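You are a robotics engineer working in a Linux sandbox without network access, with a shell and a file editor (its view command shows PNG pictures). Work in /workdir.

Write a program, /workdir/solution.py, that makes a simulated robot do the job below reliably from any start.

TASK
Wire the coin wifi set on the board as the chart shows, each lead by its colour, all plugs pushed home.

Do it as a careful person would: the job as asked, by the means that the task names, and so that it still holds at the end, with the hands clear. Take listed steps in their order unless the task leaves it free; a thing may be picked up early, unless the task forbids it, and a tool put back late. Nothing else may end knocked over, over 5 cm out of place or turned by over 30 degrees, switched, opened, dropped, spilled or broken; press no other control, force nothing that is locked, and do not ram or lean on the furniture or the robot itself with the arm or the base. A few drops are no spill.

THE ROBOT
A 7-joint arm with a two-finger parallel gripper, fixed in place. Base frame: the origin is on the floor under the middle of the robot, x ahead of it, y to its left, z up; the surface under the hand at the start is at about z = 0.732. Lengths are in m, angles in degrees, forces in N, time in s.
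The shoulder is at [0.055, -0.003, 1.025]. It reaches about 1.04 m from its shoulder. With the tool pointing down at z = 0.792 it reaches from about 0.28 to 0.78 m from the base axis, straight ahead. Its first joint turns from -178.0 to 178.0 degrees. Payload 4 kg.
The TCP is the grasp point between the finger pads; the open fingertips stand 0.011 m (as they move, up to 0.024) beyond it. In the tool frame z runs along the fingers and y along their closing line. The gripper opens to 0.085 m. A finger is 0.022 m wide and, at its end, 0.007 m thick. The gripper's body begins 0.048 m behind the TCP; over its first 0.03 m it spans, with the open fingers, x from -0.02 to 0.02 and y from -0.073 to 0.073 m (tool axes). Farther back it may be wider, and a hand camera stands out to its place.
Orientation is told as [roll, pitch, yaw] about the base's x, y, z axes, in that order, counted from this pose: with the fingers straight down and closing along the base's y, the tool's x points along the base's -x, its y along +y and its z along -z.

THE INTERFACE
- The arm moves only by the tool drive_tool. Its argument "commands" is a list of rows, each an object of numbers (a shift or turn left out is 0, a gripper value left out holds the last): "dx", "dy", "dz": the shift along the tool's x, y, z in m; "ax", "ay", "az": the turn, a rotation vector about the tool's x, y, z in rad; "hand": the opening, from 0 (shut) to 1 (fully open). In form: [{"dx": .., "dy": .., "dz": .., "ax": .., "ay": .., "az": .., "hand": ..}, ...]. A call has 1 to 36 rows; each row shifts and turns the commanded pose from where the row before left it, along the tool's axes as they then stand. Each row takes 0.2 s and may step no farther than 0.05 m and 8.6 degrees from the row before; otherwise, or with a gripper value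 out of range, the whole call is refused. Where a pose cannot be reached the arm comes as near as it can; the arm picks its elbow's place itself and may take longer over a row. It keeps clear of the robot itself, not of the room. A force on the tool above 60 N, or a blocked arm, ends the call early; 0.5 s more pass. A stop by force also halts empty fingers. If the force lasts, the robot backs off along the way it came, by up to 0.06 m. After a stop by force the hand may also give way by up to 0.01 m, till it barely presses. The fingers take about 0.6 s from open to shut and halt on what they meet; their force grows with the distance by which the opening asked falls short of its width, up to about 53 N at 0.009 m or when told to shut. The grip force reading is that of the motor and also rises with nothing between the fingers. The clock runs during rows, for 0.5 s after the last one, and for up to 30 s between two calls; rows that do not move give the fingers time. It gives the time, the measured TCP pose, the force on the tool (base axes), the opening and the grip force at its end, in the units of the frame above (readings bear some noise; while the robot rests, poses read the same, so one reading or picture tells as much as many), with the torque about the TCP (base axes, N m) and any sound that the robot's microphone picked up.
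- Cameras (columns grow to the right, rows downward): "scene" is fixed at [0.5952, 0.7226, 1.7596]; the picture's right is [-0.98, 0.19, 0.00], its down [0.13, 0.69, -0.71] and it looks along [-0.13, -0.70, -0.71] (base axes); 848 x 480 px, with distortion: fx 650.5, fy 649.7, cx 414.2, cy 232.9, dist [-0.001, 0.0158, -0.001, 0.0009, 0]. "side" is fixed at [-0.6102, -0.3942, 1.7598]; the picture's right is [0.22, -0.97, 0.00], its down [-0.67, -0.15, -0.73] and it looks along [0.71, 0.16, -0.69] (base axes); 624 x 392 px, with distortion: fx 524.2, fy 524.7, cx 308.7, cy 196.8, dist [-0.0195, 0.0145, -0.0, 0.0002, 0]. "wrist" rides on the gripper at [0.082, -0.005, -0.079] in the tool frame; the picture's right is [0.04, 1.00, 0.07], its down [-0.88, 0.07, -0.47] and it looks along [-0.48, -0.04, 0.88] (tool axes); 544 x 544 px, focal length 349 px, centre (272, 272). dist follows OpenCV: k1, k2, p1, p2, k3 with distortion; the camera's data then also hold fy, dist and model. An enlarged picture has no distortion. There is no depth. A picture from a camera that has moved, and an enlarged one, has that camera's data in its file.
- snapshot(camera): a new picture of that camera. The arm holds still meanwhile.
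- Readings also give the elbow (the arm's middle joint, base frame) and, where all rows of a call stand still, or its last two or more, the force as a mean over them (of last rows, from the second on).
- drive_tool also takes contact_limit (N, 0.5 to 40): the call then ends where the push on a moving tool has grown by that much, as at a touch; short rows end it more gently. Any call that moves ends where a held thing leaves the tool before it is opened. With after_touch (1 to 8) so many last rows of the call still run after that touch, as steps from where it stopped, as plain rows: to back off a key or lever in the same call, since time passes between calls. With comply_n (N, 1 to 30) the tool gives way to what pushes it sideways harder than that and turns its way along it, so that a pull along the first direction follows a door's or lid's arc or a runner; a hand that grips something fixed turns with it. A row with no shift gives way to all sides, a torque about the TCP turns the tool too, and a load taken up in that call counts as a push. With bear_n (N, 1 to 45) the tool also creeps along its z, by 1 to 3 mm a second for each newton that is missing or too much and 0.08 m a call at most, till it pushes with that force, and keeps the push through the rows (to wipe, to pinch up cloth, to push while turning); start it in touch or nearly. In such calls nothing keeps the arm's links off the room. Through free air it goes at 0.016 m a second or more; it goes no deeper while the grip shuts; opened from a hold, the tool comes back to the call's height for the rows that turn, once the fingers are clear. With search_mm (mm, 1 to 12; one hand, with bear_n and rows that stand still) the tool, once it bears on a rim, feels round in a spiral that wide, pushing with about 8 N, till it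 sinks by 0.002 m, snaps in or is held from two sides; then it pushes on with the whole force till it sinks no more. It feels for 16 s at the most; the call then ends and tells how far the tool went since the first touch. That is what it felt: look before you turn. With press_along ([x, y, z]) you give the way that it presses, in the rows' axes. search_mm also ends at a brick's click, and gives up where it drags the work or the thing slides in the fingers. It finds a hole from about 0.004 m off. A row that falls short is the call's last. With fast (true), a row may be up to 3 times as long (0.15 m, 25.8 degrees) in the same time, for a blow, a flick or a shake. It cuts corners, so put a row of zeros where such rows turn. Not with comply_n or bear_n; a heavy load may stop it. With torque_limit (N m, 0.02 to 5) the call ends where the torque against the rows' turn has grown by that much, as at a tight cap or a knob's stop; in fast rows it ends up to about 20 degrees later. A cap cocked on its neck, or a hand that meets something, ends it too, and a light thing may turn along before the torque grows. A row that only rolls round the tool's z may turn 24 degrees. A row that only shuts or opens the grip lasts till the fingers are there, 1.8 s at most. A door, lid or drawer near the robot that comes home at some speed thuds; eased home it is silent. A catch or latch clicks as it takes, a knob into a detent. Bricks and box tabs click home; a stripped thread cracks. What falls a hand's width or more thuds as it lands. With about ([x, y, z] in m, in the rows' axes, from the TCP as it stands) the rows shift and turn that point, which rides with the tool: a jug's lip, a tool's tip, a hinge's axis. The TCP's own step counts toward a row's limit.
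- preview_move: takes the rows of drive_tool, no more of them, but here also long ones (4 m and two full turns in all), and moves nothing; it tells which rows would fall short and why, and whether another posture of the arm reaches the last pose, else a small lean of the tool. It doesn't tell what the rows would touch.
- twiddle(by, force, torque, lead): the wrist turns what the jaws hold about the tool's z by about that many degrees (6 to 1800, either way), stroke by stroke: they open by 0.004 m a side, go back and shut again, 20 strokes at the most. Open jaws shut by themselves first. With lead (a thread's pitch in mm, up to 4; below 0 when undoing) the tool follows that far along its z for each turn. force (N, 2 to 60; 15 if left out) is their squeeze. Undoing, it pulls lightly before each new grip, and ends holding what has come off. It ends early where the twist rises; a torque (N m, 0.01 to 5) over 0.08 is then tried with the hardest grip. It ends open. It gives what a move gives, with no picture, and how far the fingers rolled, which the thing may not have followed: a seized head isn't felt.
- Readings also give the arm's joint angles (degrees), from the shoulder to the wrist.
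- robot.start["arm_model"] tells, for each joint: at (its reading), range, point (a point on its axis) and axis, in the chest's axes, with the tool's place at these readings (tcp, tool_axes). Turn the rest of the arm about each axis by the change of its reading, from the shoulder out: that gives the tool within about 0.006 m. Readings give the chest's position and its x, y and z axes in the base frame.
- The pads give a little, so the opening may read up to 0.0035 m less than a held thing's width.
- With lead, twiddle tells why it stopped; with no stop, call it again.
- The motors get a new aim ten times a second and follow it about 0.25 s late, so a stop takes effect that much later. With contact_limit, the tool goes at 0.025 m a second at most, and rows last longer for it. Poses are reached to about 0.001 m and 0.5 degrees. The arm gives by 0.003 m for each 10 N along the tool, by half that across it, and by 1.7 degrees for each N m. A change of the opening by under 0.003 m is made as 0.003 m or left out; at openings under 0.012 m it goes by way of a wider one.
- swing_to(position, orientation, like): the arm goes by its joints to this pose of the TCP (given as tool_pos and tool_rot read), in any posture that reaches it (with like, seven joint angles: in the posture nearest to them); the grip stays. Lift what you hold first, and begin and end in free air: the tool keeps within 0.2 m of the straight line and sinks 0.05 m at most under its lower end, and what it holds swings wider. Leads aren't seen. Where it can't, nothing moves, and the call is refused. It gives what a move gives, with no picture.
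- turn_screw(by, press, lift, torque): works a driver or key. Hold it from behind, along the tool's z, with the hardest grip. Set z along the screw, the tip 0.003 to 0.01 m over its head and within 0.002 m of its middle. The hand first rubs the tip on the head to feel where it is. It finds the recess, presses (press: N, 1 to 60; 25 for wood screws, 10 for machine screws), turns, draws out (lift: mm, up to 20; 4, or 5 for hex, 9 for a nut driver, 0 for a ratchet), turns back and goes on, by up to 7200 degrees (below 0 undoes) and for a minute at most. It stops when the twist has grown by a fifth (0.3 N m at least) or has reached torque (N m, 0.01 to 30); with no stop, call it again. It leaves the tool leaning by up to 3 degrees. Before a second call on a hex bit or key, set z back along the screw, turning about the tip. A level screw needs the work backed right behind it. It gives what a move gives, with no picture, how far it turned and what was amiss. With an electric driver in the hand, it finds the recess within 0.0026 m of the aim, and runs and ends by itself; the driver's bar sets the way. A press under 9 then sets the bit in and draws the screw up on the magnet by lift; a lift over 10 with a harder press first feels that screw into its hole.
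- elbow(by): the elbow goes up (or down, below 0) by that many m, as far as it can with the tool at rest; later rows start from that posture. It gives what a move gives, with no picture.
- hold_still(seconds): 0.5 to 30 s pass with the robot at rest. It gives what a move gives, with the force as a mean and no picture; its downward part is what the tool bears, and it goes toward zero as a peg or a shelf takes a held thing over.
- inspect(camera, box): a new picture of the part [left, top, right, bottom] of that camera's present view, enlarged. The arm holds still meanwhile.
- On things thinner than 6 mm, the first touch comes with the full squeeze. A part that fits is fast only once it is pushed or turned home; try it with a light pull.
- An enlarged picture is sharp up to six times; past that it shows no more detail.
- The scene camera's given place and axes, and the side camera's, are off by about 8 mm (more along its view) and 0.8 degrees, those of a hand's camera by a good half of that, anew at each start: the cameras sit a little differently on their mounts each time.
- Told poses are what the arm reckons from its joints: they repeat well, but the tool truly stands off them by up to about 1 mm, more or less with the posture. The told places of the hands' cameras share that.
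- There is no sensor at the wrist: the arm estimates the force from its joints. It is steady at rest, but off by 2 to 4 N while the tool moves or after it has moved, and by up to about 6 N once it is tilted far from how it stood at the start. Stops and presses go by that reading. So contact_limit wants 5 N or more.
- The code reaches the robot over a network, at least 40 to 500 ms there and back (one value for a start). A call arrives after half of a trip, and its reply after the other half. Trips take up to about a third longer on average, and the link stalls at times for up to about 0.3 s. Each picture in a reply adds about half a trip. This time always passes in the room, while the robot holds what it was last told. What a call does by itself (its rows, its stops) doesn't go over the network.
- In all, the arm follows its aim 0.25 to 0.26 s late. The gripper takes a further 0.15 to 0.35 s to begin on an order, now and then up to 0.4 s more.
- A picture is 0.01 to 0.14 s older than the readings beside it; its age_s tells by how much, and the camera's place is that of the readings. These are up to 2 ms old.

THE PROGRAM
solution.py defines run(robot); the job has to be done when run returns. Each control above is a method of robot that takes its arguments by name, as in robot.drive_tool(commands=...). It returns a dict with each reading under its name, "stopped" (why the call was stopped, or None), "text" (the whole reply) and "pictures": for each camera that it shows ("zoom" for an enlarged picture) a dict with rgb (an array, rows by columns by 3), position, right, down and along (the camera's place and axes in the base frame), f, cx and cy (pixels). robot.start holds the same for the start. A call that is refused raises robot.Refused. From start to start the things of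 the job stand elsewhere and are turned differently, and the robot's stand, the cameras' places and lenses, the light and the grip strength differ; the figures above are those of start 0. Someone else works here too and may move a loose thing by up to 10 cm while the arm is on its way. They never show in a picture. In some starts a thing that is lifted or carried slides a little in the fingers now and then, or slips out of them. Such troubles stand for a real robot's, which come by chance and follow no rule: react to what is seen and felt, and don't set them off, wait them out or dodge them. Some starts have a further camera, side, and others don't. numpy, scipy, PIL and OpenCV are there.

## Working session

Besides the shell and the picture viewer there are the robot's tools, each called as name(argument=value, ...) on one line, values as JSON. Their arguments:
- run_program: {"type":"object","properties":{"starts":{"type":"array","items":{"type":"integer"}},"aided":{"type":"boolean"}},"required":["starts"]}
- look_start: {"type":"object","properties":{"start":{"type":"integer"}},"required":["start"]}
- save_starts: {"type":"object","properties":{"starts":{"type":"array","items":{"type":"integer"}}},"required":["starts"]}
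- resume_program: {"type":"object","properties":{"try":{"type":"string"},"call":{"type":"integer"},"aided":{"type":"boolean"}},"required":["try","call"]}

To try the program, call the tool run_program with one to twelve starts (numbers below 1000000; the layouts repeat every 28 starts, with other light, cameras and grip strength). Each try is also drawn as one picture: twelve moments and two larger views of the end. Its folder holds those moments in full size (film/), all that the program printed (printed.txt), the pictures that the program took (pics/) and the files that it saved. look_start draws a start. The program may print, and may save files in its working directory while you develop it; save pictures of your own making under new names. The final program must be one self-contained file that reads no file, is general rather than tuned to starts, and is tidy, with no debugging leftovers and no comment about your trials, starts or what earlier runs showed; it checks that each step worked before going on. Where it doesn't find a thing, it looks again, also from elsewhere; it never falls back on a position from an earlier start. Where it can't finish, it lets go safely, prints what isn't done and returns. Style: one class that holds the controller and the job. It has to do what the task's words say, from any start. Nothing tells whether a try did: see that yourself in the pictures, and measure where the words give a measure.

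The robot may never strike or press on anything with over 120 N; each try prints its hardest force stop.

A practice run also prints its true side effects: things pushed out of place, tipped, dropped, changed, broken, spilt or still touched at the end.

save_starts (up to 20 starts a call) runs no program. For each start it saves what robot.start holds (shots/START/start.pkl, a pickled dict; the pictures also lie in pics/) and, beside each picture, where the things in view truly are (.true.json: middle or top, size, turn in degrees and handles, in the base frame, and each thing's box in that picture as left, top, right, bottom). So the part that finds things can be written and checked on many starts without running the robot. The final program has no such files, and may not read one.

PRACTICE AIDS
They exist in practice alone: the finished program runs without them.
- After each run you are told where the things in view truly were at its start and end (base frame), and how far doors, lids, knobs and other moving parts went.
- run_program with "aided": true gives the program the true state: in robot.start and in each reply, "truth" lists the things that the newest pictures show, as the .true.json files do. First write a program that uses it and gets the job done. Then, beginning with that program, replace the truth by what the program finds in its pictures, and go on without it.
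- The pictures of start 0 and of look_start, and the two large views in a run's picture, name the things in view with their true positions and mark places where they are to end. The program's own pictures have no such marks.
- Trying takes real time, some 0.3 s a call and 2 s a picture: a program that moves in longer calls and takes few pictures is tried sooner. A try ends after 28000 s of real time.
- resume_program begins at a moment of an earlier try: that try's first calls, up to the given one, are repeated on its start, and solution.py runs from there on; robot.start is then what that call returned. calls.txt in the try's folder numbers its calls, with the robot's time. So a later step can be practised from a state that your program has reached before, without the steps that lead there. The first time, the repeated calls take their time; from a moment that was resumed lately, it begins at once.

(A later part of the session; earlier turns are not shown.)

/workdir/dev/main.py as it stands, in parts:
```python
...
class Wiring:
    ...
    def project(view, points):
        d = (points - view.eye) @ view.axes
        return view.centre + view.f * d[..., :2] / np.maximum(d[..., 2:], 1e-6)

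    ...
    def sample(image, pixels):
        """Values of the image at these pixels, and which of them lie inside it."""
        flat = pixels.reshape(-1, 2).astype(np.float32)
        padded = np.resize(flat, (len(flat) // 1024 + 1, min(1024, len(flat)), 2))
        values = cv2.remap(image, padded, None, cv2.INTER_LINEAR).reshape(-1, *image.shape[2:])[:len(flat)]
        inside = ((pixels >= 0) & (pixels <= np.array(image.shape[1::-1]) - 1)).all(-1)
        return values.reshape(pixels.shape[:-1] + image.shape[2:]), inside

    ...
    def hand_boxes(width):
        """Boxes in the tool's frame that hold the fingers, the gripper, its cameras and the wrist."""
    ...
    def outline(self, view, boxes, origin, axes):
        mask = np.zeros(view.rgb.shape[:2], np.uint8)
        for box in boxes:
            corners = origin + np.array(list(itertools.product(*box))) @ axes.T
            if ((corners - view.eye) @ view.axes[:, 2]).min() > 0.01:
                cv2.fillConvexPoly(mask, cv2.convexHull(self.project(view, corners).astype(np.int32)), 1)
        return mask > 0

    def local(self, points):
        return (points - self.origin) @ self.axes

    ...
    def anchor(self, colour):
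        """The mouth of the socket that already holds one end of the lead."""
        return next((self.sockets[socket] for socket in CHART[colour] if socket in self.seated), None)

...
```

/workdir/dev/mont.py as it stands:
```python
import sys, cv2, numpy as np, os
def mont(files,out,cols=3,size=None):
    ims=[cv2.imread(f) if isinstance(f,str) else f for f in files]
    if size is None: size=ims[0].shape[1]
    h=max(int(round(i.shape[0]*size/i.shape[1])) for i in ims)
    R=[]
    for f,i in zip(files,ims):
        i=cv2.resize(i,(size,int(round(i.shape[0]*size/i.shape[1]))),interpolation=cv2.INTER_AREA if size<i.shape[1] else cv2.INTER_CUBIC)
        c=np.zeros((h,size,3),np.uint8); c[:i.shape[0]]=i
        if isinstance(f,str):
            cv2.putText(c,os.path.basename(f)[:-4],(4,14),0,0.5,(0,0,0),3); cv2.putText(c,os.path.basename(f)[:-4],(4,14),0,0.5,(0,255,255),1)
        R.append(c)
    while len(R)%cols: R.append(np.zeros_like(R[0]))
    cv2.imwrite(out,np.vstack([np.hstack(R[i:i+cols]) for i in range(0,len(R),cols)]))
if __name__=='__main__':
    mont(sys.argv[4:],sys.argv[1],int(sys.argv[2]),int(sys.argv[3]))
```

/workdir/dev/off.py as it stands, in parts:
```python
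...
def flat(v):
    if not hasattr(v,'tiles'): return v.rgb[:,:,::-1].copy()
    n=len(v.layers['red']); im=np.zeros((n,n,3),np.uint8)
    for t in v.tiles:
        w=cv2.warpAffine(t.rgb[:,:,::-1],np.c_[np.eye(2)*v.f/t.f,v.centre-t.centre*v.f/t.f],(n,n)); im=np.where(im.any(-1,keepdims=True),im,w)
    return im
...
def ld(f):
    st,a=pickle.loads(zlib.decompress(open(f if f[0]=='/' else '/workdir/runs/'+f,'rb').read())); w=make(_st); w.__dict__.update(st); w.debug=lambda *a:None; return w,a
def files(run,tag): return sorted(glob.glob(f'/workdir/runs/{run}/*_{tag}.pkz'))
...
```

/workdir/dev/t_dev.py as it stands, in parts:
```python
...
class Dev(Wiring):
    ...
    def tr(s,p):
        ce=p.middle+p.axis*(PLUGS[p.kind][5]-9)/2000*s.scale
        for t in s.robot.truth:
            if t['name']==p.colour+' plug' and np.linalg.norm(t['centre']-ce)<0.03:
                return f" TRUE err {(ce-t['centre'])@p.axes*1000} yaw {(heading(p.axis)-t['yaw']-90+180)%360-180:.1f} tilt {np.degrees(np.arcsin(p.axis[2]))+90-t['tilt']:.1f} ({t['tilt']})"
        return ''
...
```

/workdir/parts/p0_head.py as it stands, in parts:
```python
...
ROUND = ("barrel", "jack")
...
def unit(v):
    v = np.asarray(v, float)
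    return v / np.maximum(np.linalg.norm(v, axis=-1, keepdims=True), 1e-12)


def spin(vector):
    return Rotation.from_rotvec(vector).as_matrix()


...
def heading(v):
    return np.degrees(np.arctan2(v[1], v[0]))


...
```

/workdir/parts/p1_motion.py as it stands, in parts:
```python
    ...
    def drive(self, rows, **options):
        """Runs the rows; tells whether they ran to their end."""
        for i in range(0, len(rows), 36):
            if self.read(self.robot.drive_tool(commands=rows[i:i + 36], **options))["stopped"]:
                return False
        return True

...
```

```bash
cd /workdir; cat > dev/o_roll.py <<'E'
from off import *
def rot(a,b):
    c=np.cross(a,b); return spin(unit(c)*np.arctan2(np.linalg.norm(c),a@b))
for run in sys.argv[1:]:
  for f in files(run,'measure'):
    w,(V,p,pairs)=ld(f); a=w.anchor(p.colour)
    if a is None or p.kind in ROUND or p.fit<0.42: continue
    ax=p.axis@w.axes; wd=p.axes[:,1]@w.axes; d=w.local(p.middle-0.03*p.axis)-w.local(a); h=unit(d*[1,1,0])
    e=unit(h-0.8*Z)
    pw=rot(e,ax)@rot(h,e)@rot(Z,h)@X
    lv=unit(np.cross(Z,ax)); up=np.cross(ax,lv)
    r=lambda v:(np.degrees(np.arctan2(v@up,v@lv))+90)%180-90
    print(f.split('/')[-2][2:].replace('_start','/'),f[-16:-12],p.colour[:2],(w.local(p.middle)*1000).round().astype(int),'d %3.0f az %4.0f yaw %4.0f pitch %3.0f roll %3.0f pred %3.0f'%(np.linalg.norm(d[:2])*1000,(heading(h)+270)%360-180,(heading(ax)+270)%360-180,np.degrees(np.arcsin(ax[2])),r(wd),r(pw)))
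E
python3 dev/o_roll.py '00[89]_*'
```

```text
8/0 0668 wh [136 -74  19] d 169 az   63 yaw   48 pitch -47 roll  24 pred -73
8/0 0919 ye [392 -93  10] d 225 az   76 yaw   77 pitch  -9 roll  88 pred -75
8/0 1009 bl [-304 -153    9] d 108 az   13 yaw  -29 pitch   4 roll  90 pred -28
8/0 1047 wh [127 -77  17] d 163 az   54 yaw   95 pitch -36 roll  85 pred -29
8/0 1153 gr [-173 -126   14] d 171 az  -65 yaw  -40 pitch -19 roll -80 pred  77
8/0 1227 ye [393 -94  10] d 226 az   76 yaw   78 pitch -10 roll  89 pred -75
8/0 1265 bl [-317 -151    7] d 122 az   12 yaw  -71 pitch  -0 roll   0 pred -47
8/2 0617 bl [  70 -110    5] d 364 az   76 yaw   89 pitch   1 roll   1 pred -72
8/2 0698 wh [ -65 -164   10] d 158 az  -17 yaw   16 pitch  -8 roll -39 pred  30
8/2 0921 gr [-144 -120   14] d 145 az  -62 yaw  -34 pitch -24 roll -39 pred  78
8/2 1038 ye [  68 -109   10] d 252 az  -76 yaw  -60 pitch -10 roll -35 pred  82
8/2 1148 bl [  56 -147    7] d 360 az   71 yaw   67 pitch   0 roll  90 pred -73
8/2 1186 wh [ -66 -165   11] d 161 az  -17 yaw   17 pitch -20 roll -27 pred  34
8/2 1257 bl [  56 -147    7] d 360 az   71 yaw   67 pitch   0 roll -90 pred -73
9/0 0164 wh [  -1 -125   14] d 122 az    4 yaw   45 pitch -22 roll   4 pred  18
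9/0 0198 wh [  -3 -124   13] d 123 az    3 yaw   49 pitch -23 roll -52 pred  22
9/0 0558 gr [-155 -118   15] d 158 az  -67 yaw  -19 pitch -23 roll -51 pred -86
9/0 0590 gr [  14 -154   13] d 108 az   -6 yaw   60 pitch -17 roll -63 pred  40
9/0 0912 ye [398 -91  10] d 231 az   76 yaw   80 pitch  -9 roll  89 pred -75
9/0 0949 ye [ 282 -227    9] d 213 az   39 yaw    8 pitch  -9 roll -90 pred -52
9/0 0985 ye [ 340 -174   12] d 217 az   58 yaw   25 pitch -12 roll  73 pred -73
9/0 1079 bl [  42 -117    8] d 339 az   75 yaw   74 pitch   1 roll -89 pred -76
9/0 1113 bl [-176 -234    6] d 232 az   38 yaw   -8 pitch  -0 roll  -0 pred -55
9/0 1163 ye [   8 -200    9] d 192 az  -35 yaw  -70 pitch  -4 roll  88 pred  21
9/0 1197 ye [ 131 -217    5] d 167 az    4 yaw  -53 pitch  -1 roll   3 pred -25
9/1 0264 wh [-240  -80    7] d  93 az  -47 yaw  -93 pitch  -0 roll -15 pred  30
9/1 1436 ye [ 85 -95   6] d 231 az  -77 yaw  -71 pitch  -0 roll   1 pred  79
9/1 1473 ye [ 223 -170    8] d 154 az  -45 yaw  -12 pitch  10 roll   4 pred  55
9/1 1567 bl [-118  -72   21] d 217 az   80 yaw  -54 pitch -42 roll -38 pred -14
9/1 1604 bl [-127  -76   16] d 213 az   79 yaw  -58 pitch -28 roll -31 pred  -8
9/1 2489 ye [ 342 -214    6] d 158 az   -5 yaw   35 pitch  -0 roll  -2 pred  19
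9/1 2555 bl [-149  -53   24] d 196 az   80 yaw  -93 pitch -18 roll -77 pred -66
9/1 2607 bl [-148  -53   27] d 196 az   80 yaw  -91 pitch -24 roll -72 pred -65
9/12 0612 gr [-68 -98  18] d 156 az  -69 yaw  -64 pitch -31 roll -70 pred  72
9/12 0644 gr [  99 -166   13] d 114 az  -11 yaw   41 pitch -17 roll -43 pred  36
9/12 0681 gr [ 100 -166   12] d 113 az  -10 yaw   40 pitch -16 roll -37 pred  35
9/12 0963 ye [  83 -131    9] d 246 az  -71 yaw  -49 pitch -11 roll  -4 pred  81
9/12 1127 bl [  45 -102    6] d 338 az   78 yaw   75 pitch   1 roll   2 pred -79
9/12 1163 bl [  45 -102    6] d 338 az   78 yaw   76 pitch   0 roll   0 pred -78
9/12 1200 bl [   0 -174    7] d 320 az   66 yaw   49 pitch   1 roll -90 pred -71
9/12 1235 wh [  7 -84  14] d 143 az   70 yaw   41 pitch -40 roll  39 pred -89
9/12 1386 gr [ 143 -129    7] d  80 az   13 yaw   51 pitch  -7 roll   0 pred   3
9/12 1422 gr [ 108 -172    9] d 113 az   -3 yaw   23 pitch  -7 roll -20 pred  13
9/12 1455 gr [ 106 -166    8] d 107 az   -3 yaw   21 pitch  -8 roll  -8 pred  13
9/12 1506 bl [ -34 -215    6] d 313 az   58 yaw   33 pitch  -0 roll   1 pred -67
9/15 0218 wh [ 12 -77  16] d  96 az   35 yaw  -43 pitch -46 roll  -3 pred  88
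9/15 0256 wh [ 12 -78  16] d  96 az   35 yaw  -42 pitch -46 roll   0 pred  88
9/15 0700 gr [-160 -106   16] d 154 az  -70 yaw  -37 pitch -27 roll -40 pred  88
9/15 1057 ye [ 73 -87   9] d 241 az  -78 yaw  -82 pitch  -8 roll  90 pred  76
9/15 1092 ye [ 228 -190   12] d 165 az  -31 yaw  -58 pitch -16 roll -15 pred  18
9/15 1217 bl [  37 -141    7] d 341 az   72 yaw   64 pitch  -1 roll   5 pred -75
9/15 1291 wh [ 19 -88  14] d 101 az   34 yaw  -24 pitch -42 roll   6 pred -74
9/15 1326 wh [ 29 -11  49] d  78 az   44 yaw  172 pitch -21 roll   4 pred  46
9/15 1361 wh [28 -5 54] d  64 az   46 yaw  151 pitch -31 roll  31 pred  28
9/20 0620 gr [-163  -98   13] d 149 az  -69 yaw  -61 pitch -23 roll -80 pred  73
9/20 0653 gr [  64 -137   11] d 102 az   22 yaw   64 pitch -16 roll -70 pred  -2
9/20 0689 gr [ -88 -155   13] d 127 az  -39 yaw  -16 pitch -23 roll  85 pred  51
9/20 0957 ye [  73 -112   10] d 249 az  -75 yaw  -54 pitch -12 roll -23 pred  85
9/20 1061 bl [ 50 -92   6] d 340 az   78 yaw   85 pitch   0 roll  89 pred -76
9/20 1097 bl [ 50 -92   6] d 340 az   78 yaw   85 pitch   0 roll  89 pred -76
9/20 1133 bl [ 50 -92   7] d 340 az   78 yaw   85 pitch   0 roll  89 pred -76
9/20 1169 wh [-69 -42  18] d  75 az   48 yaw  146 pitch   1 roll  75 pred  -6
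9/20 1326 gr [  56 -145   11] d 105 az   17 yaw   58 pitch -14 roll -77 pred   2
9/20 1360 gr [ -91 -158   13] d 131 az  -38 yaw  -21 pitch -23 roll  86 pred  47
9/20 1395 gr [-129 -121   14] d 131 az  -56 yaw  -49 pitch -26 roll  70 pred  60
9/20 1427 bl [ 61 -97   6] d 352 az   78 yaw   88 pitch   0 roll -90 pred -74
9/20 1463 bl [ 61 -97   7] d 351 az   78 yaw   88 pitch   0 roll  89 pred -74
9/20 1500 bl [ 60 -97   6] d 351 az   78 yaw   88 pitch   0 roll  89 pred -74
9/3 0137 wh [  10 -113   16] d 169 az   63 yaw    4 pitch -49 roll  18 pred  73
9/3 0510 gr [-143  -88   18] d 141 az  -75 yaw  -16 pitch -43 roll  -1 pred -64
9/3 0714 ye [ 278 -107    8] d 124 az   63 yaw   50 pitch  -3 roll  -0 pred -68
9/3 0819 bl [ 273 -140    7] d 304 az   72 yaw   61 pitch   0 roll   0 pred -76
9/4 0134 wh [ 14 -80  12] d 149 az   72 yaw   41 pitch -40 roll  42 pred  88
9/4 0650 gr [ -57 -128   17] d 164 az  -61 yaw  -42 pitch -36 roll -57 pred  73
9/4 0684 gr [ -60 -126   17] d 167 az  -63 yaw  -34 pitch -34 roll -53 pred  80
9/4 0722 gr [ -59 -126   16] d 166 az  -63 yaw  -34 pitch -34 roll -53 pred  80
9/4 0997 ye [ 70 -37  40] d 238 az  -87 yaw -103 pitch  -0 roll  17 pred  82
9/4 1032 ye [ 171 -150    7] d 198 az  -47 yaw -127 pitch -12 roll   4 pred   6
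9/4 1151 bl [-332 -273    5] d 231 az    0 yaw  -43 pitch   1 roll  -0 pred -16
9/4 1429 gr [177 -59  22] d  55 az   59 yaw   88 pitch -22 roll  -6 pred -43
9/4 1463 gr [158 -67  40] d  62 az   31 yaw  125 pitch -18 roll -18 pred  24
9/4 1500 gr [158 -67  40] d  61 az   30 yaw  122 pitch -16 roll -15 pred  21
9/5 0142 wh [ -19 -141   12] d 151 az   49 yaw   21 pitch -31 roll  61 pred -65
9/5 0178 wh [ -18 -141   12] d 151 az   49 yaw   21 pitch -30 roll  62 pred -65
9/5 0214 wh [ -18 -141   12] d 151 az   49 yaw   21 pitch -30 roll  61 pred -65
9/5 0675 gr [ -61 -174   10] d 158 az  -34 yaw   67 pitch  -6 roll  28 pred  85
9/5 0711 gr [ -61 -174    9] d 157 az  -34 yaw   65 pitch  -5 roll  27 pred  83
9/5 0749 gr [ -61 -173    9] d 157 az  -34 yaw   65 pitch  -5 roll  26 pred  83
9/5 1097 ye [ 297 -169    6] d 191 az   56 yaw   -9 pitch   0 roll   1 pred -80
9/5 1293 wh [  15 -112   12] d 158 az   62 yaw   39 pitch -28 roll  60 pred -75
9/5 1325 wh [-208 -133   13] d 113 az  -23 yaw  -62 pitch -38 roll  30 pred  -1
9/5 1362 wh [ -87 -141   13] d 116 az   31 yaw   -8 pitch -37 roll  39 pred -55
9/5 1623 gr [-165  -97   20] d 176 az  -75 yaw   14 pitch -42 roll  20 pred -39
9/5 1662 gr [-166  -98   20] d 177 az  -75 yaw   12 pitch -41 roll  24 pred -41
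9/5 1701 gr [-166  -98   20] d 177 az  -75 yaw   12 pitch -41 roll  25 pred -42
```

```bash
cd /workdir; grep -hE " press |heard|SETBACK" runs/008_start0/log.txt runs/008_start2/log.txt | sed -E 's/ t[0-9]+//; s/ +/ /g; s/drive_tool //' | cut -c1-150
```

```text
[86 w91 c19] SETBACK white there is no way to take the plug
[147 w165 c23] KEY heard snap [53.3, 88.8, 64.5, 122.3, -25.6, -13.4, -73.5]
[150 w169 c23] press 1.2:5 1.5:10 3.2:13 3.6:17 4.9:20 7.7:20 9.0:22 9.1:28 9.0:34 [ -1.1 -0.6 -12.2]
[200 w240 c25] press 1.7:3 1.6:8 1.7:12 [-0.3 -0.1 -5. ]
[214 w271 c25] KEY heard snap [-32.7, 50.1, -13.4, 109.6, 102.1, 48.7, 31.0]
[216 w276 c25] press 1.6:4 2.6:7 3.8:9 4.3:12 4.7:16 6.1:18 7.4:21 9.6:21 10.0:25 9.9:30 [ -1.2 -0.2 -12.9]
[264 w338 c28] press 1.3:2 2.1:5 2.1:10 2.1:15 [-0.1 -0.2 -5.8]
[275 w355 c28] KEY heard snap [27.3, 57.6, 19.7, 123.3, -41.2, -49.3, -14.3]
[277 w357 c28] press 1.8:3 2.3:6 3.4:9 4.5:14 4.9:16 5.6:20 6.9:22 9.7:23 9.6:26 9.7:31 [ -0.1 0.7 -13.6]
[325 w413 c30] KEY heard snap [36.4, 58.8, 53.4, 127.7, 12.9, -33.3, -63.9]
[329 w418 c30] press 1.6:3 2.9:6 3.7:9 4.9:12 7.9:13 9.4:15 9.4:20 9.4:26 9.4:31 [ 0.5 -0.2 -12.6]
[383 w466 c37] SETBACK green there is no way to take the plug
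[441 w542 c41] KEY heard snap [-106.2, 57.8, -40.1, 104.0, -51.9, 20.7, -53.2]
[444 w546 c41] press 2.3:2 4.2:5 6.4:6 7.9:9 8.4:12 10.4:15 12.9:15 13.2:18 13.2:23 13.2:28 [ 0.6 -0.7 -16.3]
[501 w626 c43] KEY heard snap [-115.5, 104.9, -69.0, 127.5, -4.6, -26.1, 114.4]
[503 w628 c43] press 3.1:3 4.2:6 5.1:8 8.2:9 9.0:12 9.5:16 10.9:19 13.7:19 14.2:25 14.2:28 [ 1.7 -1. -17.2]
[537 w660 c46] SETBACK yellow there is no way to take the plug
[567 w686 c50] SETBACK blue there is no way to take the plug
[611 w745 c52] press -0.3:6 -0.1:10 -0.1:14 [-0.1 -1.3 -3.1]
[620 w759 c52] press -0.4:7 -0.2:11 -0.1:14 [ 0.4 -0.3 -3.6]
[628 w771 c52] press -1.1:6 -1.0:9 -1.1:14 [-0.3 -0.1 -2.3]
[640 w793 c52] KEY heard snap [-38.3, 59.5, -15.5, 134.2, -8.5, -75.9, 12.8]
[642 w795 c52] press -0.5:5 -0.5:10 1.4:11 1.6:15 2.7:18 3.9:20 4.0:23 4.0:27 [-1.2 -2. -7.9]
[691 w862 c54] press 0.7:6 0.9:10 1.0:14 [-0.1 -1.3 -3.6]
[698 w872 c54] press 0.8:6 1.2:10 1.2:13 [-0.6 0.1 -4.4]
[707 w883 c54] press -1.2:7 -1.3:12 -1.2:17 [ 0. -0.2 -2.7]
[714 w892 c54] press -1.4:8 -1.3:13 -1.3:18 [ 0.2 -0.3 -2.2]
[721 w901 c54] press 0.9:5 1.4:8 1.3:12 [ 0.5 -0.6 -4.4]
[730 w913 c54] press -1.7:7 -1.7:12 -1.6:17 [-0.2 -0.2 -1.8]
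[739 w925 c54] press -1.5:9 -1.5:14 -1.4:17 [ 0.3 -0.5 -1.4]
[748 w937 c54] press -1.3:8 -1.3:14 -1.3:18 [-0.2 -0.5 -2.3]
[757 w949 c54] press -1.3:7 -1.3:12 -1.2:17 [-0. -0.7 -1.7]
[767 w962 c54] press -0.8:5 1.0:9 1.0:12 1.0:17 [ 1.1 -1. -4.5]
[776 w973 c54] press -1.5:8 -1.5:13 -1.6:17 [-0.3 -0.2 -1.5]
[782 w992 c54] SETBACK white the plug did not go in
[827 w1026 c58] SETBACK green there is no way to take the plug
[890 w1095 c64] KEY heard snap [-105.2, 87.3, -76.8, 131.0, 147.9, 58.8, 101.1]
[893 w1098 c64] press 1.5:3 3.9:4 5.3:8 6.3:10 7.9:12 11.1:11 11.4:16 11.3:21 11.3:27 [ 0.4 0.4 -14.7]
[919 w1183 c66] SETBACK yellow there is no way to take the plug
[980 w1277 c70] KEY heard snap [-4.4, 59.5, -31.8, 111.6, 123.5, 69.3, -150.2]
[983 w1284 c70] press 1.9:3 3.9:4 5.4:6 6.2:9 7.2:10 7.6:15 9.8:15 11.8:17 11.7:21 11.7:26 11.7:29 [ -0.5 -1.5 -15.4]
[1009 w1320 c72] SETBACK blue there is no way to take the plug
[1047 w1351 c76] SETBACK white there is no way to take the plug
[1124 w1442 c83] KEY heard snap [-51.1, 47.3, -25.2, 134.8, -16.3, -47.4, -154.9]
[1127 w1449 c83] press 1.6:2 3.8:2 5.7:6 7.2:9 9.0:10 11.7:11 11.7:16 11.8:22 11.8:27 [ 0.5 0.7 -15.3]
[1180 w1528 c85] KEY heard snap [-14.8, 54.2, 8.8, 85.0, 39.8, 57.5, 51.2]
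[1183 w1540 c85] press 1.4:4 2.8:7 5.1:8 5.2:14 7.4:16 11.8:12 11.8:18 11.8:23 11.9:29 [ -1.7 0.6 -15.9]
[1187 w1565 c85] KEY heard pop, thud [-24.6, 53.4, -1.6, 73.3, 23.8, 79.9, 71.5]
[1227 w1600 c89] SETBACK yellow there is no way to take the plug
[1287 w1672 c93] KEY heard snap [-69.5, 86.9, -76.4, 136.1, -33.2, -89.9, 74.8]
[1292 w1678 c93] press 2.7:2 5.9:2 7.7:4 10.6:4 12.6:5 12.6:12 12.7:15 12.7:20 12.6:25 12.6:30 [ 0.8 -1.3 -16.4]
[86 w78 c19] SETBACK white there is no way to take the plug
[140 w138 c22] KEY heard snap [-69.0, 72.1, -56.9, 110.9, 162.1, 38.4, -107.7]
[145 w143 c22] press 2.5:3 3.9:6 4.8:9 5.8:10 9.0:10 10.0:12 9.9:17 9.9:21 9.9:23 10.0:29 [ -0.4 -0.5 -13.4]
[192 w201 c25] KEY heard snap [-64.3, 58.0, -23.1, 108.8, -0.5, -38.2, 24.0]
[198 w208 c25] press 1.6:-0 3.2:1 4.6:6 5.7:8 8.8:7 9.9:9 9.8:14 9.9:18 9.8:21 9.9:24 9.6:26 [ -1. 0.4 -13.4]
[243 w257 c28] press 1.3:3 1.8:6 1.6:9 [-1. -0. -4.8]
[251 w267 c28] KEY heard snap [-2.8, 62.3, -13.3, 71.3, 75.3, 54.3, 62.8]
[256 w273 c28] press 1.4:5 2.6:6 3.8:9 4.3:12 7.5:10 8.6:13 8.7:16 8.7:20 8.8:23 8.8:27 [ -0.6 0.7 -12.7]
[307 w329 c31] KEY heard snap [27.1, 69.8, 57.9, 106.5, 20.9, -25.5, -79.7]
[311 w334 c31] press 2.6:3 3.9:4 5.2:8 6.2:11 7.2:13 10.5:13 10.9:16 11.2:21 11.3:25 11.3:28 [ -0.6 -0.9 -15.4]
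[365 w376 c37] SETBACK green there is no way to take the plug
[419 w432 c41] press 0.6:6 1.0:6 1.3:10 1.3:14 [-0.3 -0.6 -5.1]
[432 w452 c41] KEY heard snap [-77.7, 53.0, -10.2, 90.6, -72.2, 31.9, -57.7]
[437 w458 c41] press 1.3:0 3.9:2 7.1:3 7.5:4 8.7:7 10.7:9 13.1:10 13.1:14 13.1:18 13.1:22 13.2:25 13.2:29 [ -0.8 1.2 -16.2]
[491 w517 c43] KEY heard snap [-48.3, 57.6, -38.0, 105.1, 116.6, 55.5, 48.8]
[496 w524 c43] press 2.2:2 4.1:4 7.2:6 8.3:9 9.7:9 12.9:11 13.6:15 13.6:19 13.6:23 13.7:25 13.7:30 [ -1. -0.9 -17.7]
[530 w553 c46] SETBACK yellow there is no way to take the plug
[585 w617 c49] KEY heard snap [32.5, 70.6, 51.1, 89.3, -0.8, -3.1, -62.5]
[591 w624 c49] press 1.8:2 5.1:-0 6.1:2 9.1:7 10.9:7 10.9:10 10.9:14 10.9:18 10.9:20 10.9:24 10.7:28 [ -1. -1.7 -14.5]
[617 w646 c51] SETBACK blue there is no way to take the plug
[669 w709 c53] KEY heard snap [-21.7, 53.1, 9.7, 108.1, -7.0, -32.3, -7.2]
[672 w713 c53] press -0.0:3 0.3:8 2.1:8 3.6:10 3.7:13 3.7:17 3.7:18 3.6:22 4.7:25 4.6:27 4.6:29 4.7:32 [-0.7 -1.7 -9.3]
[721 w765 c55] press 1.6:3 2.4:7 2.5:10 2.5:14 [-0.2 -0.5 -5.9]
[730 w778 c55] press 1.1:3 2.7:7 2.8:9 2.8:13 [-0.6 0.3 -6.3]
[739 w789 c55] press 0.4:4 0.4:9 0.4:13 [ 0.3 0.5 -3.7]
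[747 w800 c55] press 0.6:6 0.6:10 0.6:13 [-0.3 -0.1 -4.2]
[756 w811 c55] press 1.1:2 2.4:5 2.4:7 2.4:10 [ 0.5 -0.8 -5.6]
[764 w823 c55] press 0.4:7 0.4:11 0.4:16 [ 0. 0. -3.6]
[773 w835 c55] press 0.2:3 0.3:8 0.2:10 [ 0.2 0.4 -3. ]
[781 w845 c55] press 0.3:5 0.3:9 0.2:13 [ 0.3 0.1 -3.4]
[790 w857 c55] press 0.6:3 0.6:6 0.6:10 [ 0.2 -0.1 -3.3]
[800 w869 c55] press 1.5:3 2.6:6 2.8:9 2.8:13 [ 0. -0.9 -5.8]
[810 w882 c55] press 0.8:-1 2.6:6 2.8:9 2.8:14 [ 1.1 0.7 -5.5]
[816 w900 c55] SETBACK white the plug did not go in
[891 w968 c61] KEY heard snap [-29.3, 50.1, 3.4, 116.4, -5.8, -37.2, -1.6]
[895 w973 c61] press 2.4:2 4.0:6 5.4:6 5.9:9 7.8:9 10.1:12 11.5:15 11.5:18 11.5:23 11.5:27 [ -1. -1.4 -14.4]
[943 w1023 c64] KEY heard snap [-81.1, 72.9, -50.1, 119.2, -8.5, -57.3, 55.8]
[948 w1028 c64] press 1.5:2 4.6:5 6.0:6 9.2:6 11.1:5 11.4:10 11.3:14 11.2:19 11.3:24 11.1:28 [ -1. -1.4 -14.5]
[1006 w1096 c68] KEY heard snap [-104.7, 70.5, -45.4, 100.8, 22.8, -21.9, 38.3]
[1012 w1102 c68] press 2.5:2 4.4:3 7.3:4 8.3:6 12.9:3 13.1:8 13.1:11 13.1:15 13.0:18 12.9:22 12.9:26 [ -0.8 -1.4 -16.7]
[1063 w1214 c70] press 1.9:1 2.1:7 1.9:11 [-0.7 -1.2 -5.3]
[1073 w1229 c70] press 1.8:3 2.1:7 2.5:11 2.5:15 [-0.2 0.4 -5.7]
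[1082 w1242 c70] press -0.2:3 -0.2:8 -0.2:12 [-0.1 -0.6 -3.5]
[1090 w1255 c70] press -0.3:3 -0.3:8 -0.3:13 [-0.1 0. -3.2]
[1104 w1278 c70] KEY heard snap [-71.0, 65.9, -23.6, 119.6, 11.7, -64.2, 24.1]
[1106 w1280 c70] press 0.8:4 3.8:6 5.7:7 6.8:10 7.9:14 8.8:14 9.2:18 9.2:22 9.3:25 9.4:29 11.8:31 11.8:34 11.9:38 [ -0. -1.4 -16. ]
[1148 w1317 c75] SETBACK blue there is no way to take the plug
[1209 w1375 c78] KEY heard snap [15.4, 60.9, 42.5, 110.2, 0.8, -29.1, -46.5]
[1215 w1382 c78] press 1.1:0 2.3:1 3.8:6 5.7:6 8.4:7 8.4:11 8.4:14 8.5:18 8.5:21 8.5:25 8.5:29 [ -0.6 -1.4 -12.8]
[1257 w1415 c82] SETBACK blue there is no way to take the plug
```

```bash
cd /workdir; cat >> dev/off.py <<'E'
def ortho(w,V,x=(-0.42,0.5),y=(-0.32,0.08),px=0.0012,z=0.003):
    xs=np.arange(*x,px); ys=np.arange(y[1],y[0],-px)
    P=w.origin+xs[None,:,None]*w.axes[:,0]+ys[:,None,None]*w.axes[:,1]+z*Z
    out=np.zeros(P.shape,np.uint8); best=np.full(P.shape[:2],9.)
    for v in V:
        for t in getattr(v,'tiles',[v]):
            c,ins=w.sample(t.rgb,w.project(t,P)); h=w.sample(w.outline(t,w.hand_boxes(t.width)[:9],t.p,t.R).astype(np.uint8),w.project(t,P))[0]
            d=np.linalg.norm((P-t.eye)[...,:2],axis=-1); m=ins&(h==0)&(d<best); out[m]=c[m][:,::-1]; best[m]=d[m]
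    return out
E
cat > dev/o_ini.py <<'E'
from off import *
ims=[]
for r in sorted(glob.glob('/workdir/runs/009_*'))+['/workdir/runs/008_start2']:
    w,(V,L,P)=ld(files(r.split('/')[-1],'survey')[0]); im=ortho(w,V,y=(-0.32,-0.04)); cv2.putText(im,r[-7:],(5,15),0,0.5,(0,255,255)); ims.append(im)
ims.append(0*im)
cv2.imwrite('/workdir/pics/a.png',np.vstack([np.hstack(ims[i:i+2]) for i in range(0,10,2)]))
E
python3 dev/o_ini.py
```

```text
(no output)
```

View /workdir/pics/a.png

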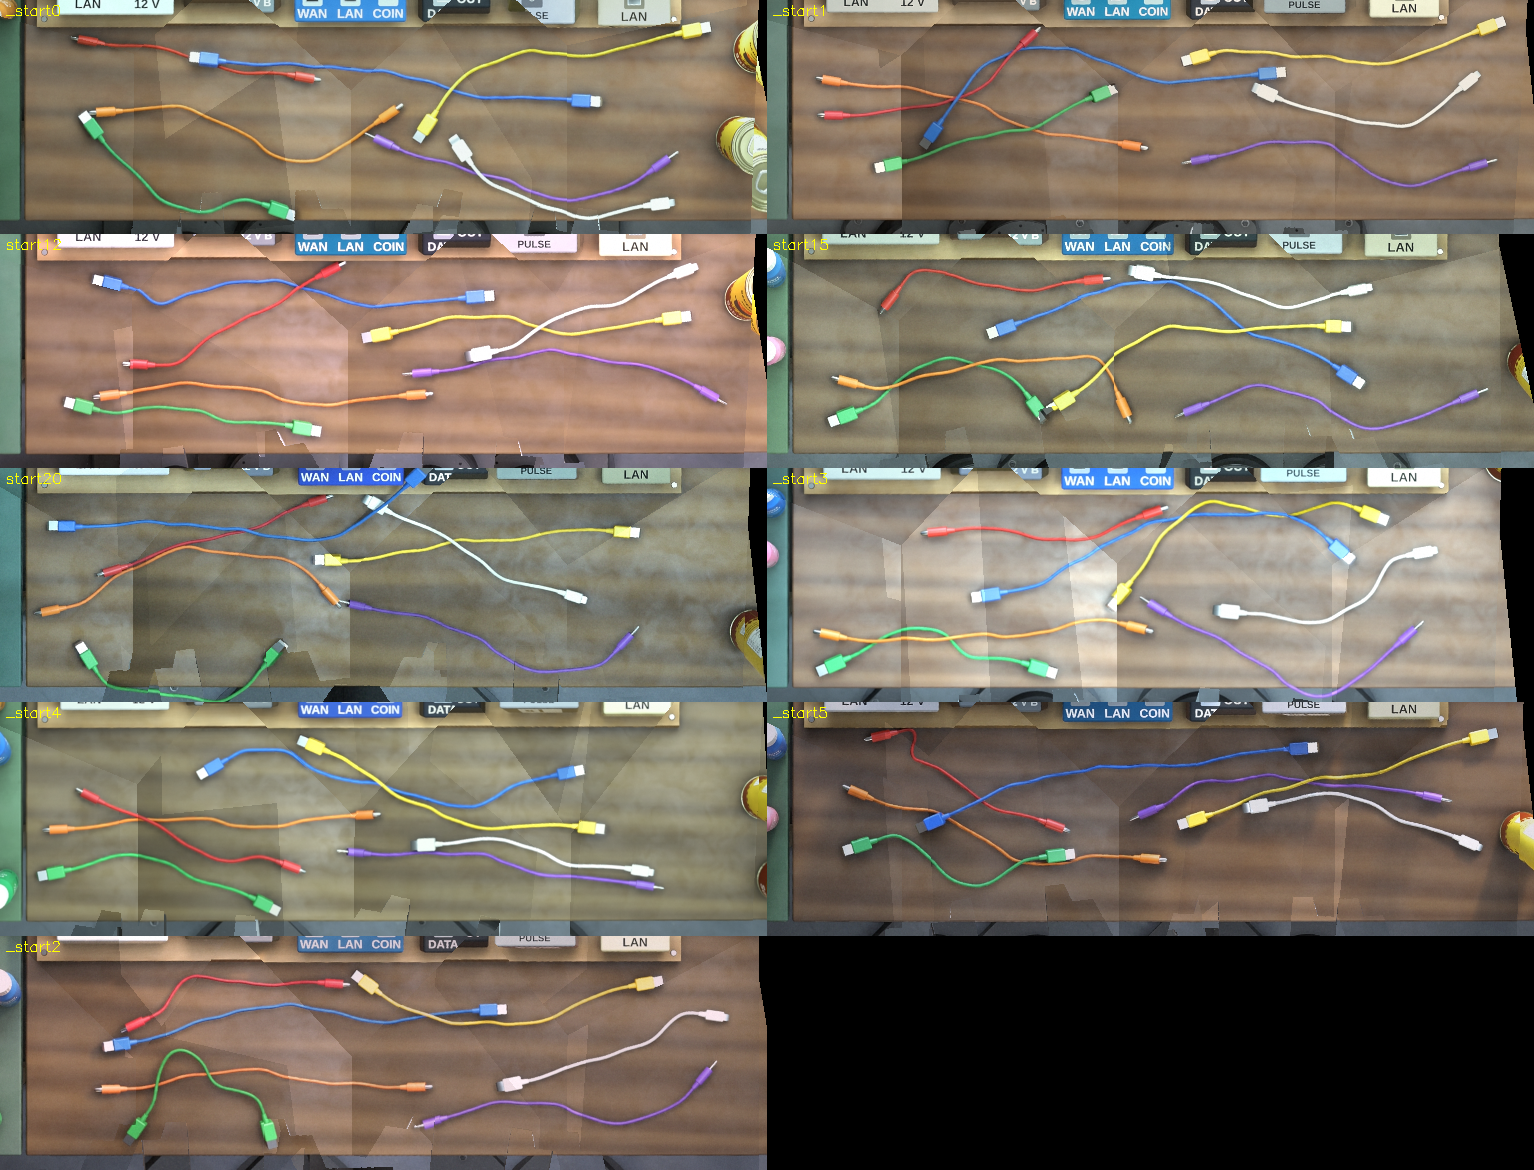

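```bash
cd /workdir; f(){ echo "== $1"; ./lg 009_$1 $2 $3 400 | grep -E "plan|grip|hand|search|STOP|heard|SEATED" | sed -E "s/\"joints allow[^]]*\], //; s/'the tool went since the first touch'/went/; s/'mean force'/mf/; s/TRUE err/T/" | cut -c1-150; }; f start0 470 531; f start4 1150 1184; f start12 1456 1483; f start12 1507 1534; python3 dev/mont.py pics/a.png 4 400 $(for r in 009_start0:530 009_start4:1178 009_start12:1482 009_start12:1533; do d=${r%:*}; n=${r#*:}; ls runs/$d/*_hand.jpg | awk -v n=$n -F/ '{k=substr($3,1,4)+0; if(k<n) f=$0} END{print f}'; done) runs/009_start0/0531_seated.jpg runs/009_start4/1179_seated.jpg runs/009_start12/1483_seated.jpg runs/009_start12/1534_seated.jpg
```

```text
== start0
494 plan controller LAN 19 cost 1.47 slant 50 clutter 0.0 open 24 room 1.9 edge False rolls [50.3 -0.3] swerve 0 cam B yz 0.00
506 grip w 14.9 gap 15.0 dp [-0.2 0.2 -0.6] [-2.4 -0.1 2.5]
507 hand 0.68 w 14.9 [-0 0.1 -0.5] [-0 0.1 0 ] [8 52 1 105 22 60 14.] [-2.4 -0.1 2.5]
511 hand 0.45 w 14.9 [-0 0.5 -0.3] [-0 -0.1 -0 ] [-8 46 34 139 19 -54 -30.] [-3.1 -1 0.1]
515 search depth 6.5 [0.6 -1.4 0.2] [-1.9 -3.1 -11.8] {mf: [-3.63, -0.22, 10.59], went: [-0.0023, 0.0038, -0.0109], ' 2': 'it sank and bears again, or
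519 search depth 9.7 [0.3 -0.6 6.7] [0.6 0.2 -3 ] {mf: [-1.47, -2.89, 7.31], went: [0.0002, -0.0006, -0.0021]} None
526 heard drive_tool snap
526 search depth 13.4 [0.7 -2.8 1.3] [-0.2 -0.1 -18.8] {mf: [-4.39, 1.09, 11.27], went: [0.0, 0.0013, -0.0146], ' 2': 'it sank and bears again, or is 
530 STOP drive_tool  3: the force on the tool passed its limit at 75 N [-23.1, 14.4, 9.8, 131.5, 45.6, -0.6, -46.6]
530 SEATED controller LAN
== start4
1152 plan controller WAN 19 cost 1.07 slant 55 clutter 0.0 open 23 room -0.2 edge False rolls [-70.3 4.8] swerve 0 cam B yz 0.00
1167 grip w 14.0 gap 14.1 dp [0 -0.1 -0.2] [0.5 -0.2 -1.8]
1168 hand 0.63 w 14.0 [-0 -0 -0.5] [0 0.3 0 ] T [-0.4 1 -1 ] yaw 0.5 tilt 0.4 (90) [-31 61 17 78 -44 75 -26.] [0.5 -0.2 -1.8]
1172 hand 0.36 w 14.0 [0 0.2 -0.3] [0 0.2 -0 ] T [0.1 -0.3 0.3] yaw 145.6 tilt 0.4 (0) [-87 60 -42 115 -17 -44 49.] [-0.8 0.1 0.3]
1174 heard drive_tool snap
1174 search depth 10.9 [0.8 -0.8 2.1] [-0.5 -0.8 -14.9] {mf: [-1.79, 3.29, 9.45], went: [-0.0007, 0.0009, -0.0066], ' 2': 'it sank and bears again, or
1178 STOP drive_tool  3: the force on the tool passed its limit at 80 N [-60.8, 31.1, -2.5, 111.3, -56.1, 2.2, 63.2]
1178 SEATED controller WAN
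1181 STOP drive_tool  3: the force on the tool passed its limit at 75 N [-54.1, 29.9, 7.8, 109.6, -45.5, 8.3, 51.0]
1183 heard drive_tool pop
== start12
1456 plan controller LAN 8 cost 3.46 slant 45 clutter 0.8 open 24 room 1.9 edge False rolls [-139.4 -178.9] swerve 0 cam A yz 0.14
1469 grip w 16.0 gap 15.0 dp [-0.7 -0.3 -0.9] [-0.1 1.1 4.5]
1470 hand 0.54 w 16.0 [-0.8 -0.5 0 ] [0 0.3 0 ] [7 75 62 77 -36 89 -114.] [-0.1 1.1 4.5]
1473 hand 0.34 w 15.4 [-0.1 -0.1 0.2] [0 0 0.] [28 59 66 140 -137 64 -61.] [-0.7 0.1 0.7]
1478 heard drive_tool snap
1478 search depth 12.5 [0.6 1 0 ] [1.4 -3.7 -18 ] {mf: [-1.12, -0.54, 9.0], went: [-0.0038, -0.0004, -0.0106], ' 2': 'it sank and bears again, or is h
1482 STOP drive_tool  3: the force on the tool passed its limit at 81 N [27.4, 22.1, 59.0, 134.6, -92.3, 24.6, -82.3]
1482 SEATED controller LAN
== start12
1507 plan controller WAN 9 cost 2.35 slant 35 clutter 0.0 open 24 room 0.7 edge False rolls [-153 -183.7] swerve 0 cam A yz -0.00
1521 grip w 14.7 gap 15.0 dp [-0.7 -0.6 0 ] [1.6 -1.1 1.4]
1522 hand 0.74 w 14.7 [-0.3 0.1 0.1] [-0 -0.2 0 ] T [0.4 -0.1 1.1] yaw -0.1 tilt -0.5 (90) [30 82 58 75 -28 97 -132.] [1.6 -1.1 1.4]
1526 hand 0.39 w 14.7 [0 0.1 0.1] [0 0.1 0 ] T [0.7 -0.1 -0.5] yaw 143.7 tilt 0.1 (0) [34 49 62 132 -120 42 -77.] [-1.4 0.3 2.2]
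1529 heard drive_tool snap
1529 search depth 13.3 [2.1 0.6 1.1] [0.6 -1.3 -17.7] {mf: [-2.6, 0.17, 14.69], went: [-0.0014, 0.0003, -0.01], 'stops so far': '1, the hardest at 81 
1533 STOP drive_tool  2: the force on the tool passed its limit at 66 N [44.1, 29.7, 69.9, 125.7, -63.7, 30.2, -125.0]
1533 SEATED controller WAN
```

View /workdir/pics/a.png

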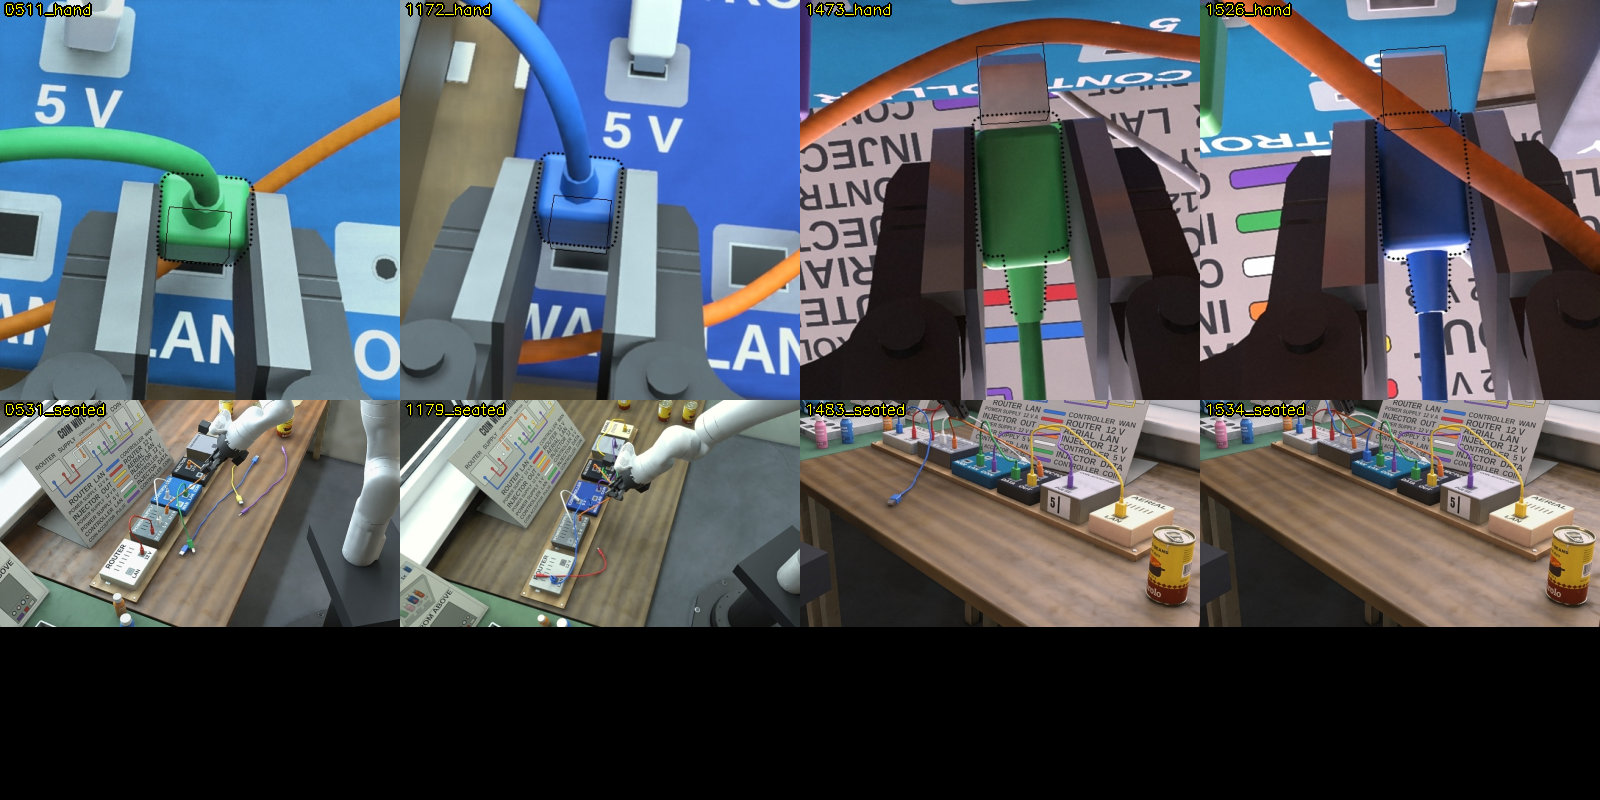

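```bash
cd /workdir; for r in 009_start0:526 009_start4:1174 009_start12:1478; do d=${r%:*}; n=${r#*:}; sed -n "$((n)),$((n+14))p" runs/$d/calls.txt | cut -c1-110; echo; done 2>/dev/null | head -50; for r in 009_start0:531 009_start4:1179 009_start12:1483; do d=${r%:*}; n=${r#*:}; head -$n runs/$d/calls.txt | grep -cE "inspect|snapshot"; done; ls runs/009_start0/pics | sed -n '300,306p'
```

```text
526 809.2 s drive_tool
527 810.8 s drive_tool
528 814.0 s drive_tool
529 815.0 s drive_tool
530 816.6 s drive_tool
531 817.0 s inspect
532 817.4 s preview_move
533 818.8 s drive_tool
534 819.1 s preview_move
535 820.7 s drive_tool
536 821.0 s inspect
537 821.5 s inspect
538 822.1 s preview_move
539 823.7 s drive_tool
540 824.0 s preview_move

1174 1544.3 s drive_tool
1175 1546.5 s drive_tool
1176 1549.6 s drive_tool
1177 1550.5 s drive_tool
1178 1551.8 s drive_tool
1179 1552.0 s inspect
1180 1552.4 s preview_move
1181 1553.6 s drive_tool
1182 1553.8 s preview_move
1183 1556.3 s drive_tool
1184 1556.5 s inspect
1185 1556.9 s inspect
1186 1557.3 s preview_move
1187 1559.4 s drive_tool
1188 1559.6 s inspect

1478 1876.2 s drive_tool
1479 1877.6 s drive_tool
1480 1880.5 s drive_tool
1481 1881.3 s drive_tool
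1482 1882.6 s drive_tool
1483 1882.6 s inspect
1484 1882.7 s preview_move
1485 1885.7 s drive_tool
1486 1888.8 s drive_tool
1487 1889.7 s drive_tool
1488 1889.8 s inspect
1489 1889.9 s inspect
1490 1893.7 s swing_to
1491 1894.9 s drive_tool
1492 1894.9 s inspect

159
353
431
151_zoom.png
168_zoom.json
168_zoom.png
172_zoom.json
172_zoom.png
173_zoom.json
173_zoom.png
```

```bash
cd /workdir; cat > dev/o_sv.py <<'E'
from off import *
ims=[]
for a in sys.argv[1:]:
    r,n=a.split(':'); f=[f for f in files(r,'survey') if int(f.split('/')[-1][:4])>=int(n)][0]; w,(V,L,P)=ld(f); print(f)
    ims.append(np.hstack([cv2.resize(flat(v),(520,520),interpolation=cv2.INTER_AREA) for v in V[:3]]))
cv2.imwrite('/workdir/pics/a.png',np.vstack(ims))
E
python3 dev/o_sv.py 009_start0:531 009_start4:1179; python3 - <<'E'
import cv2,numpy as np
a=cv2.imread('/workdir/pics/a.png'); o=[]
for f in ('009_start0/0531','009_start4/1179'):
    im=cv2.imread(f'/workdir/runs/{f}_seated.jpg'); h,w=im.shape[:2]; c=im[int(.05*h):int(.7*h),int(.33*w):int(.8*w)]; o.append(cv2.resize(c,(780,600),interpolation=cv2.INTER_CUBIC))
cv2.imwrite('/workdir/pics/a.png',np.vstack([a[:520],np.hstack(o)]))
E
```

```text
/workdir/runs/009_start0/0549_survey.pkz
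/workdir/runs/009_start4/1193_survey.pkz
```

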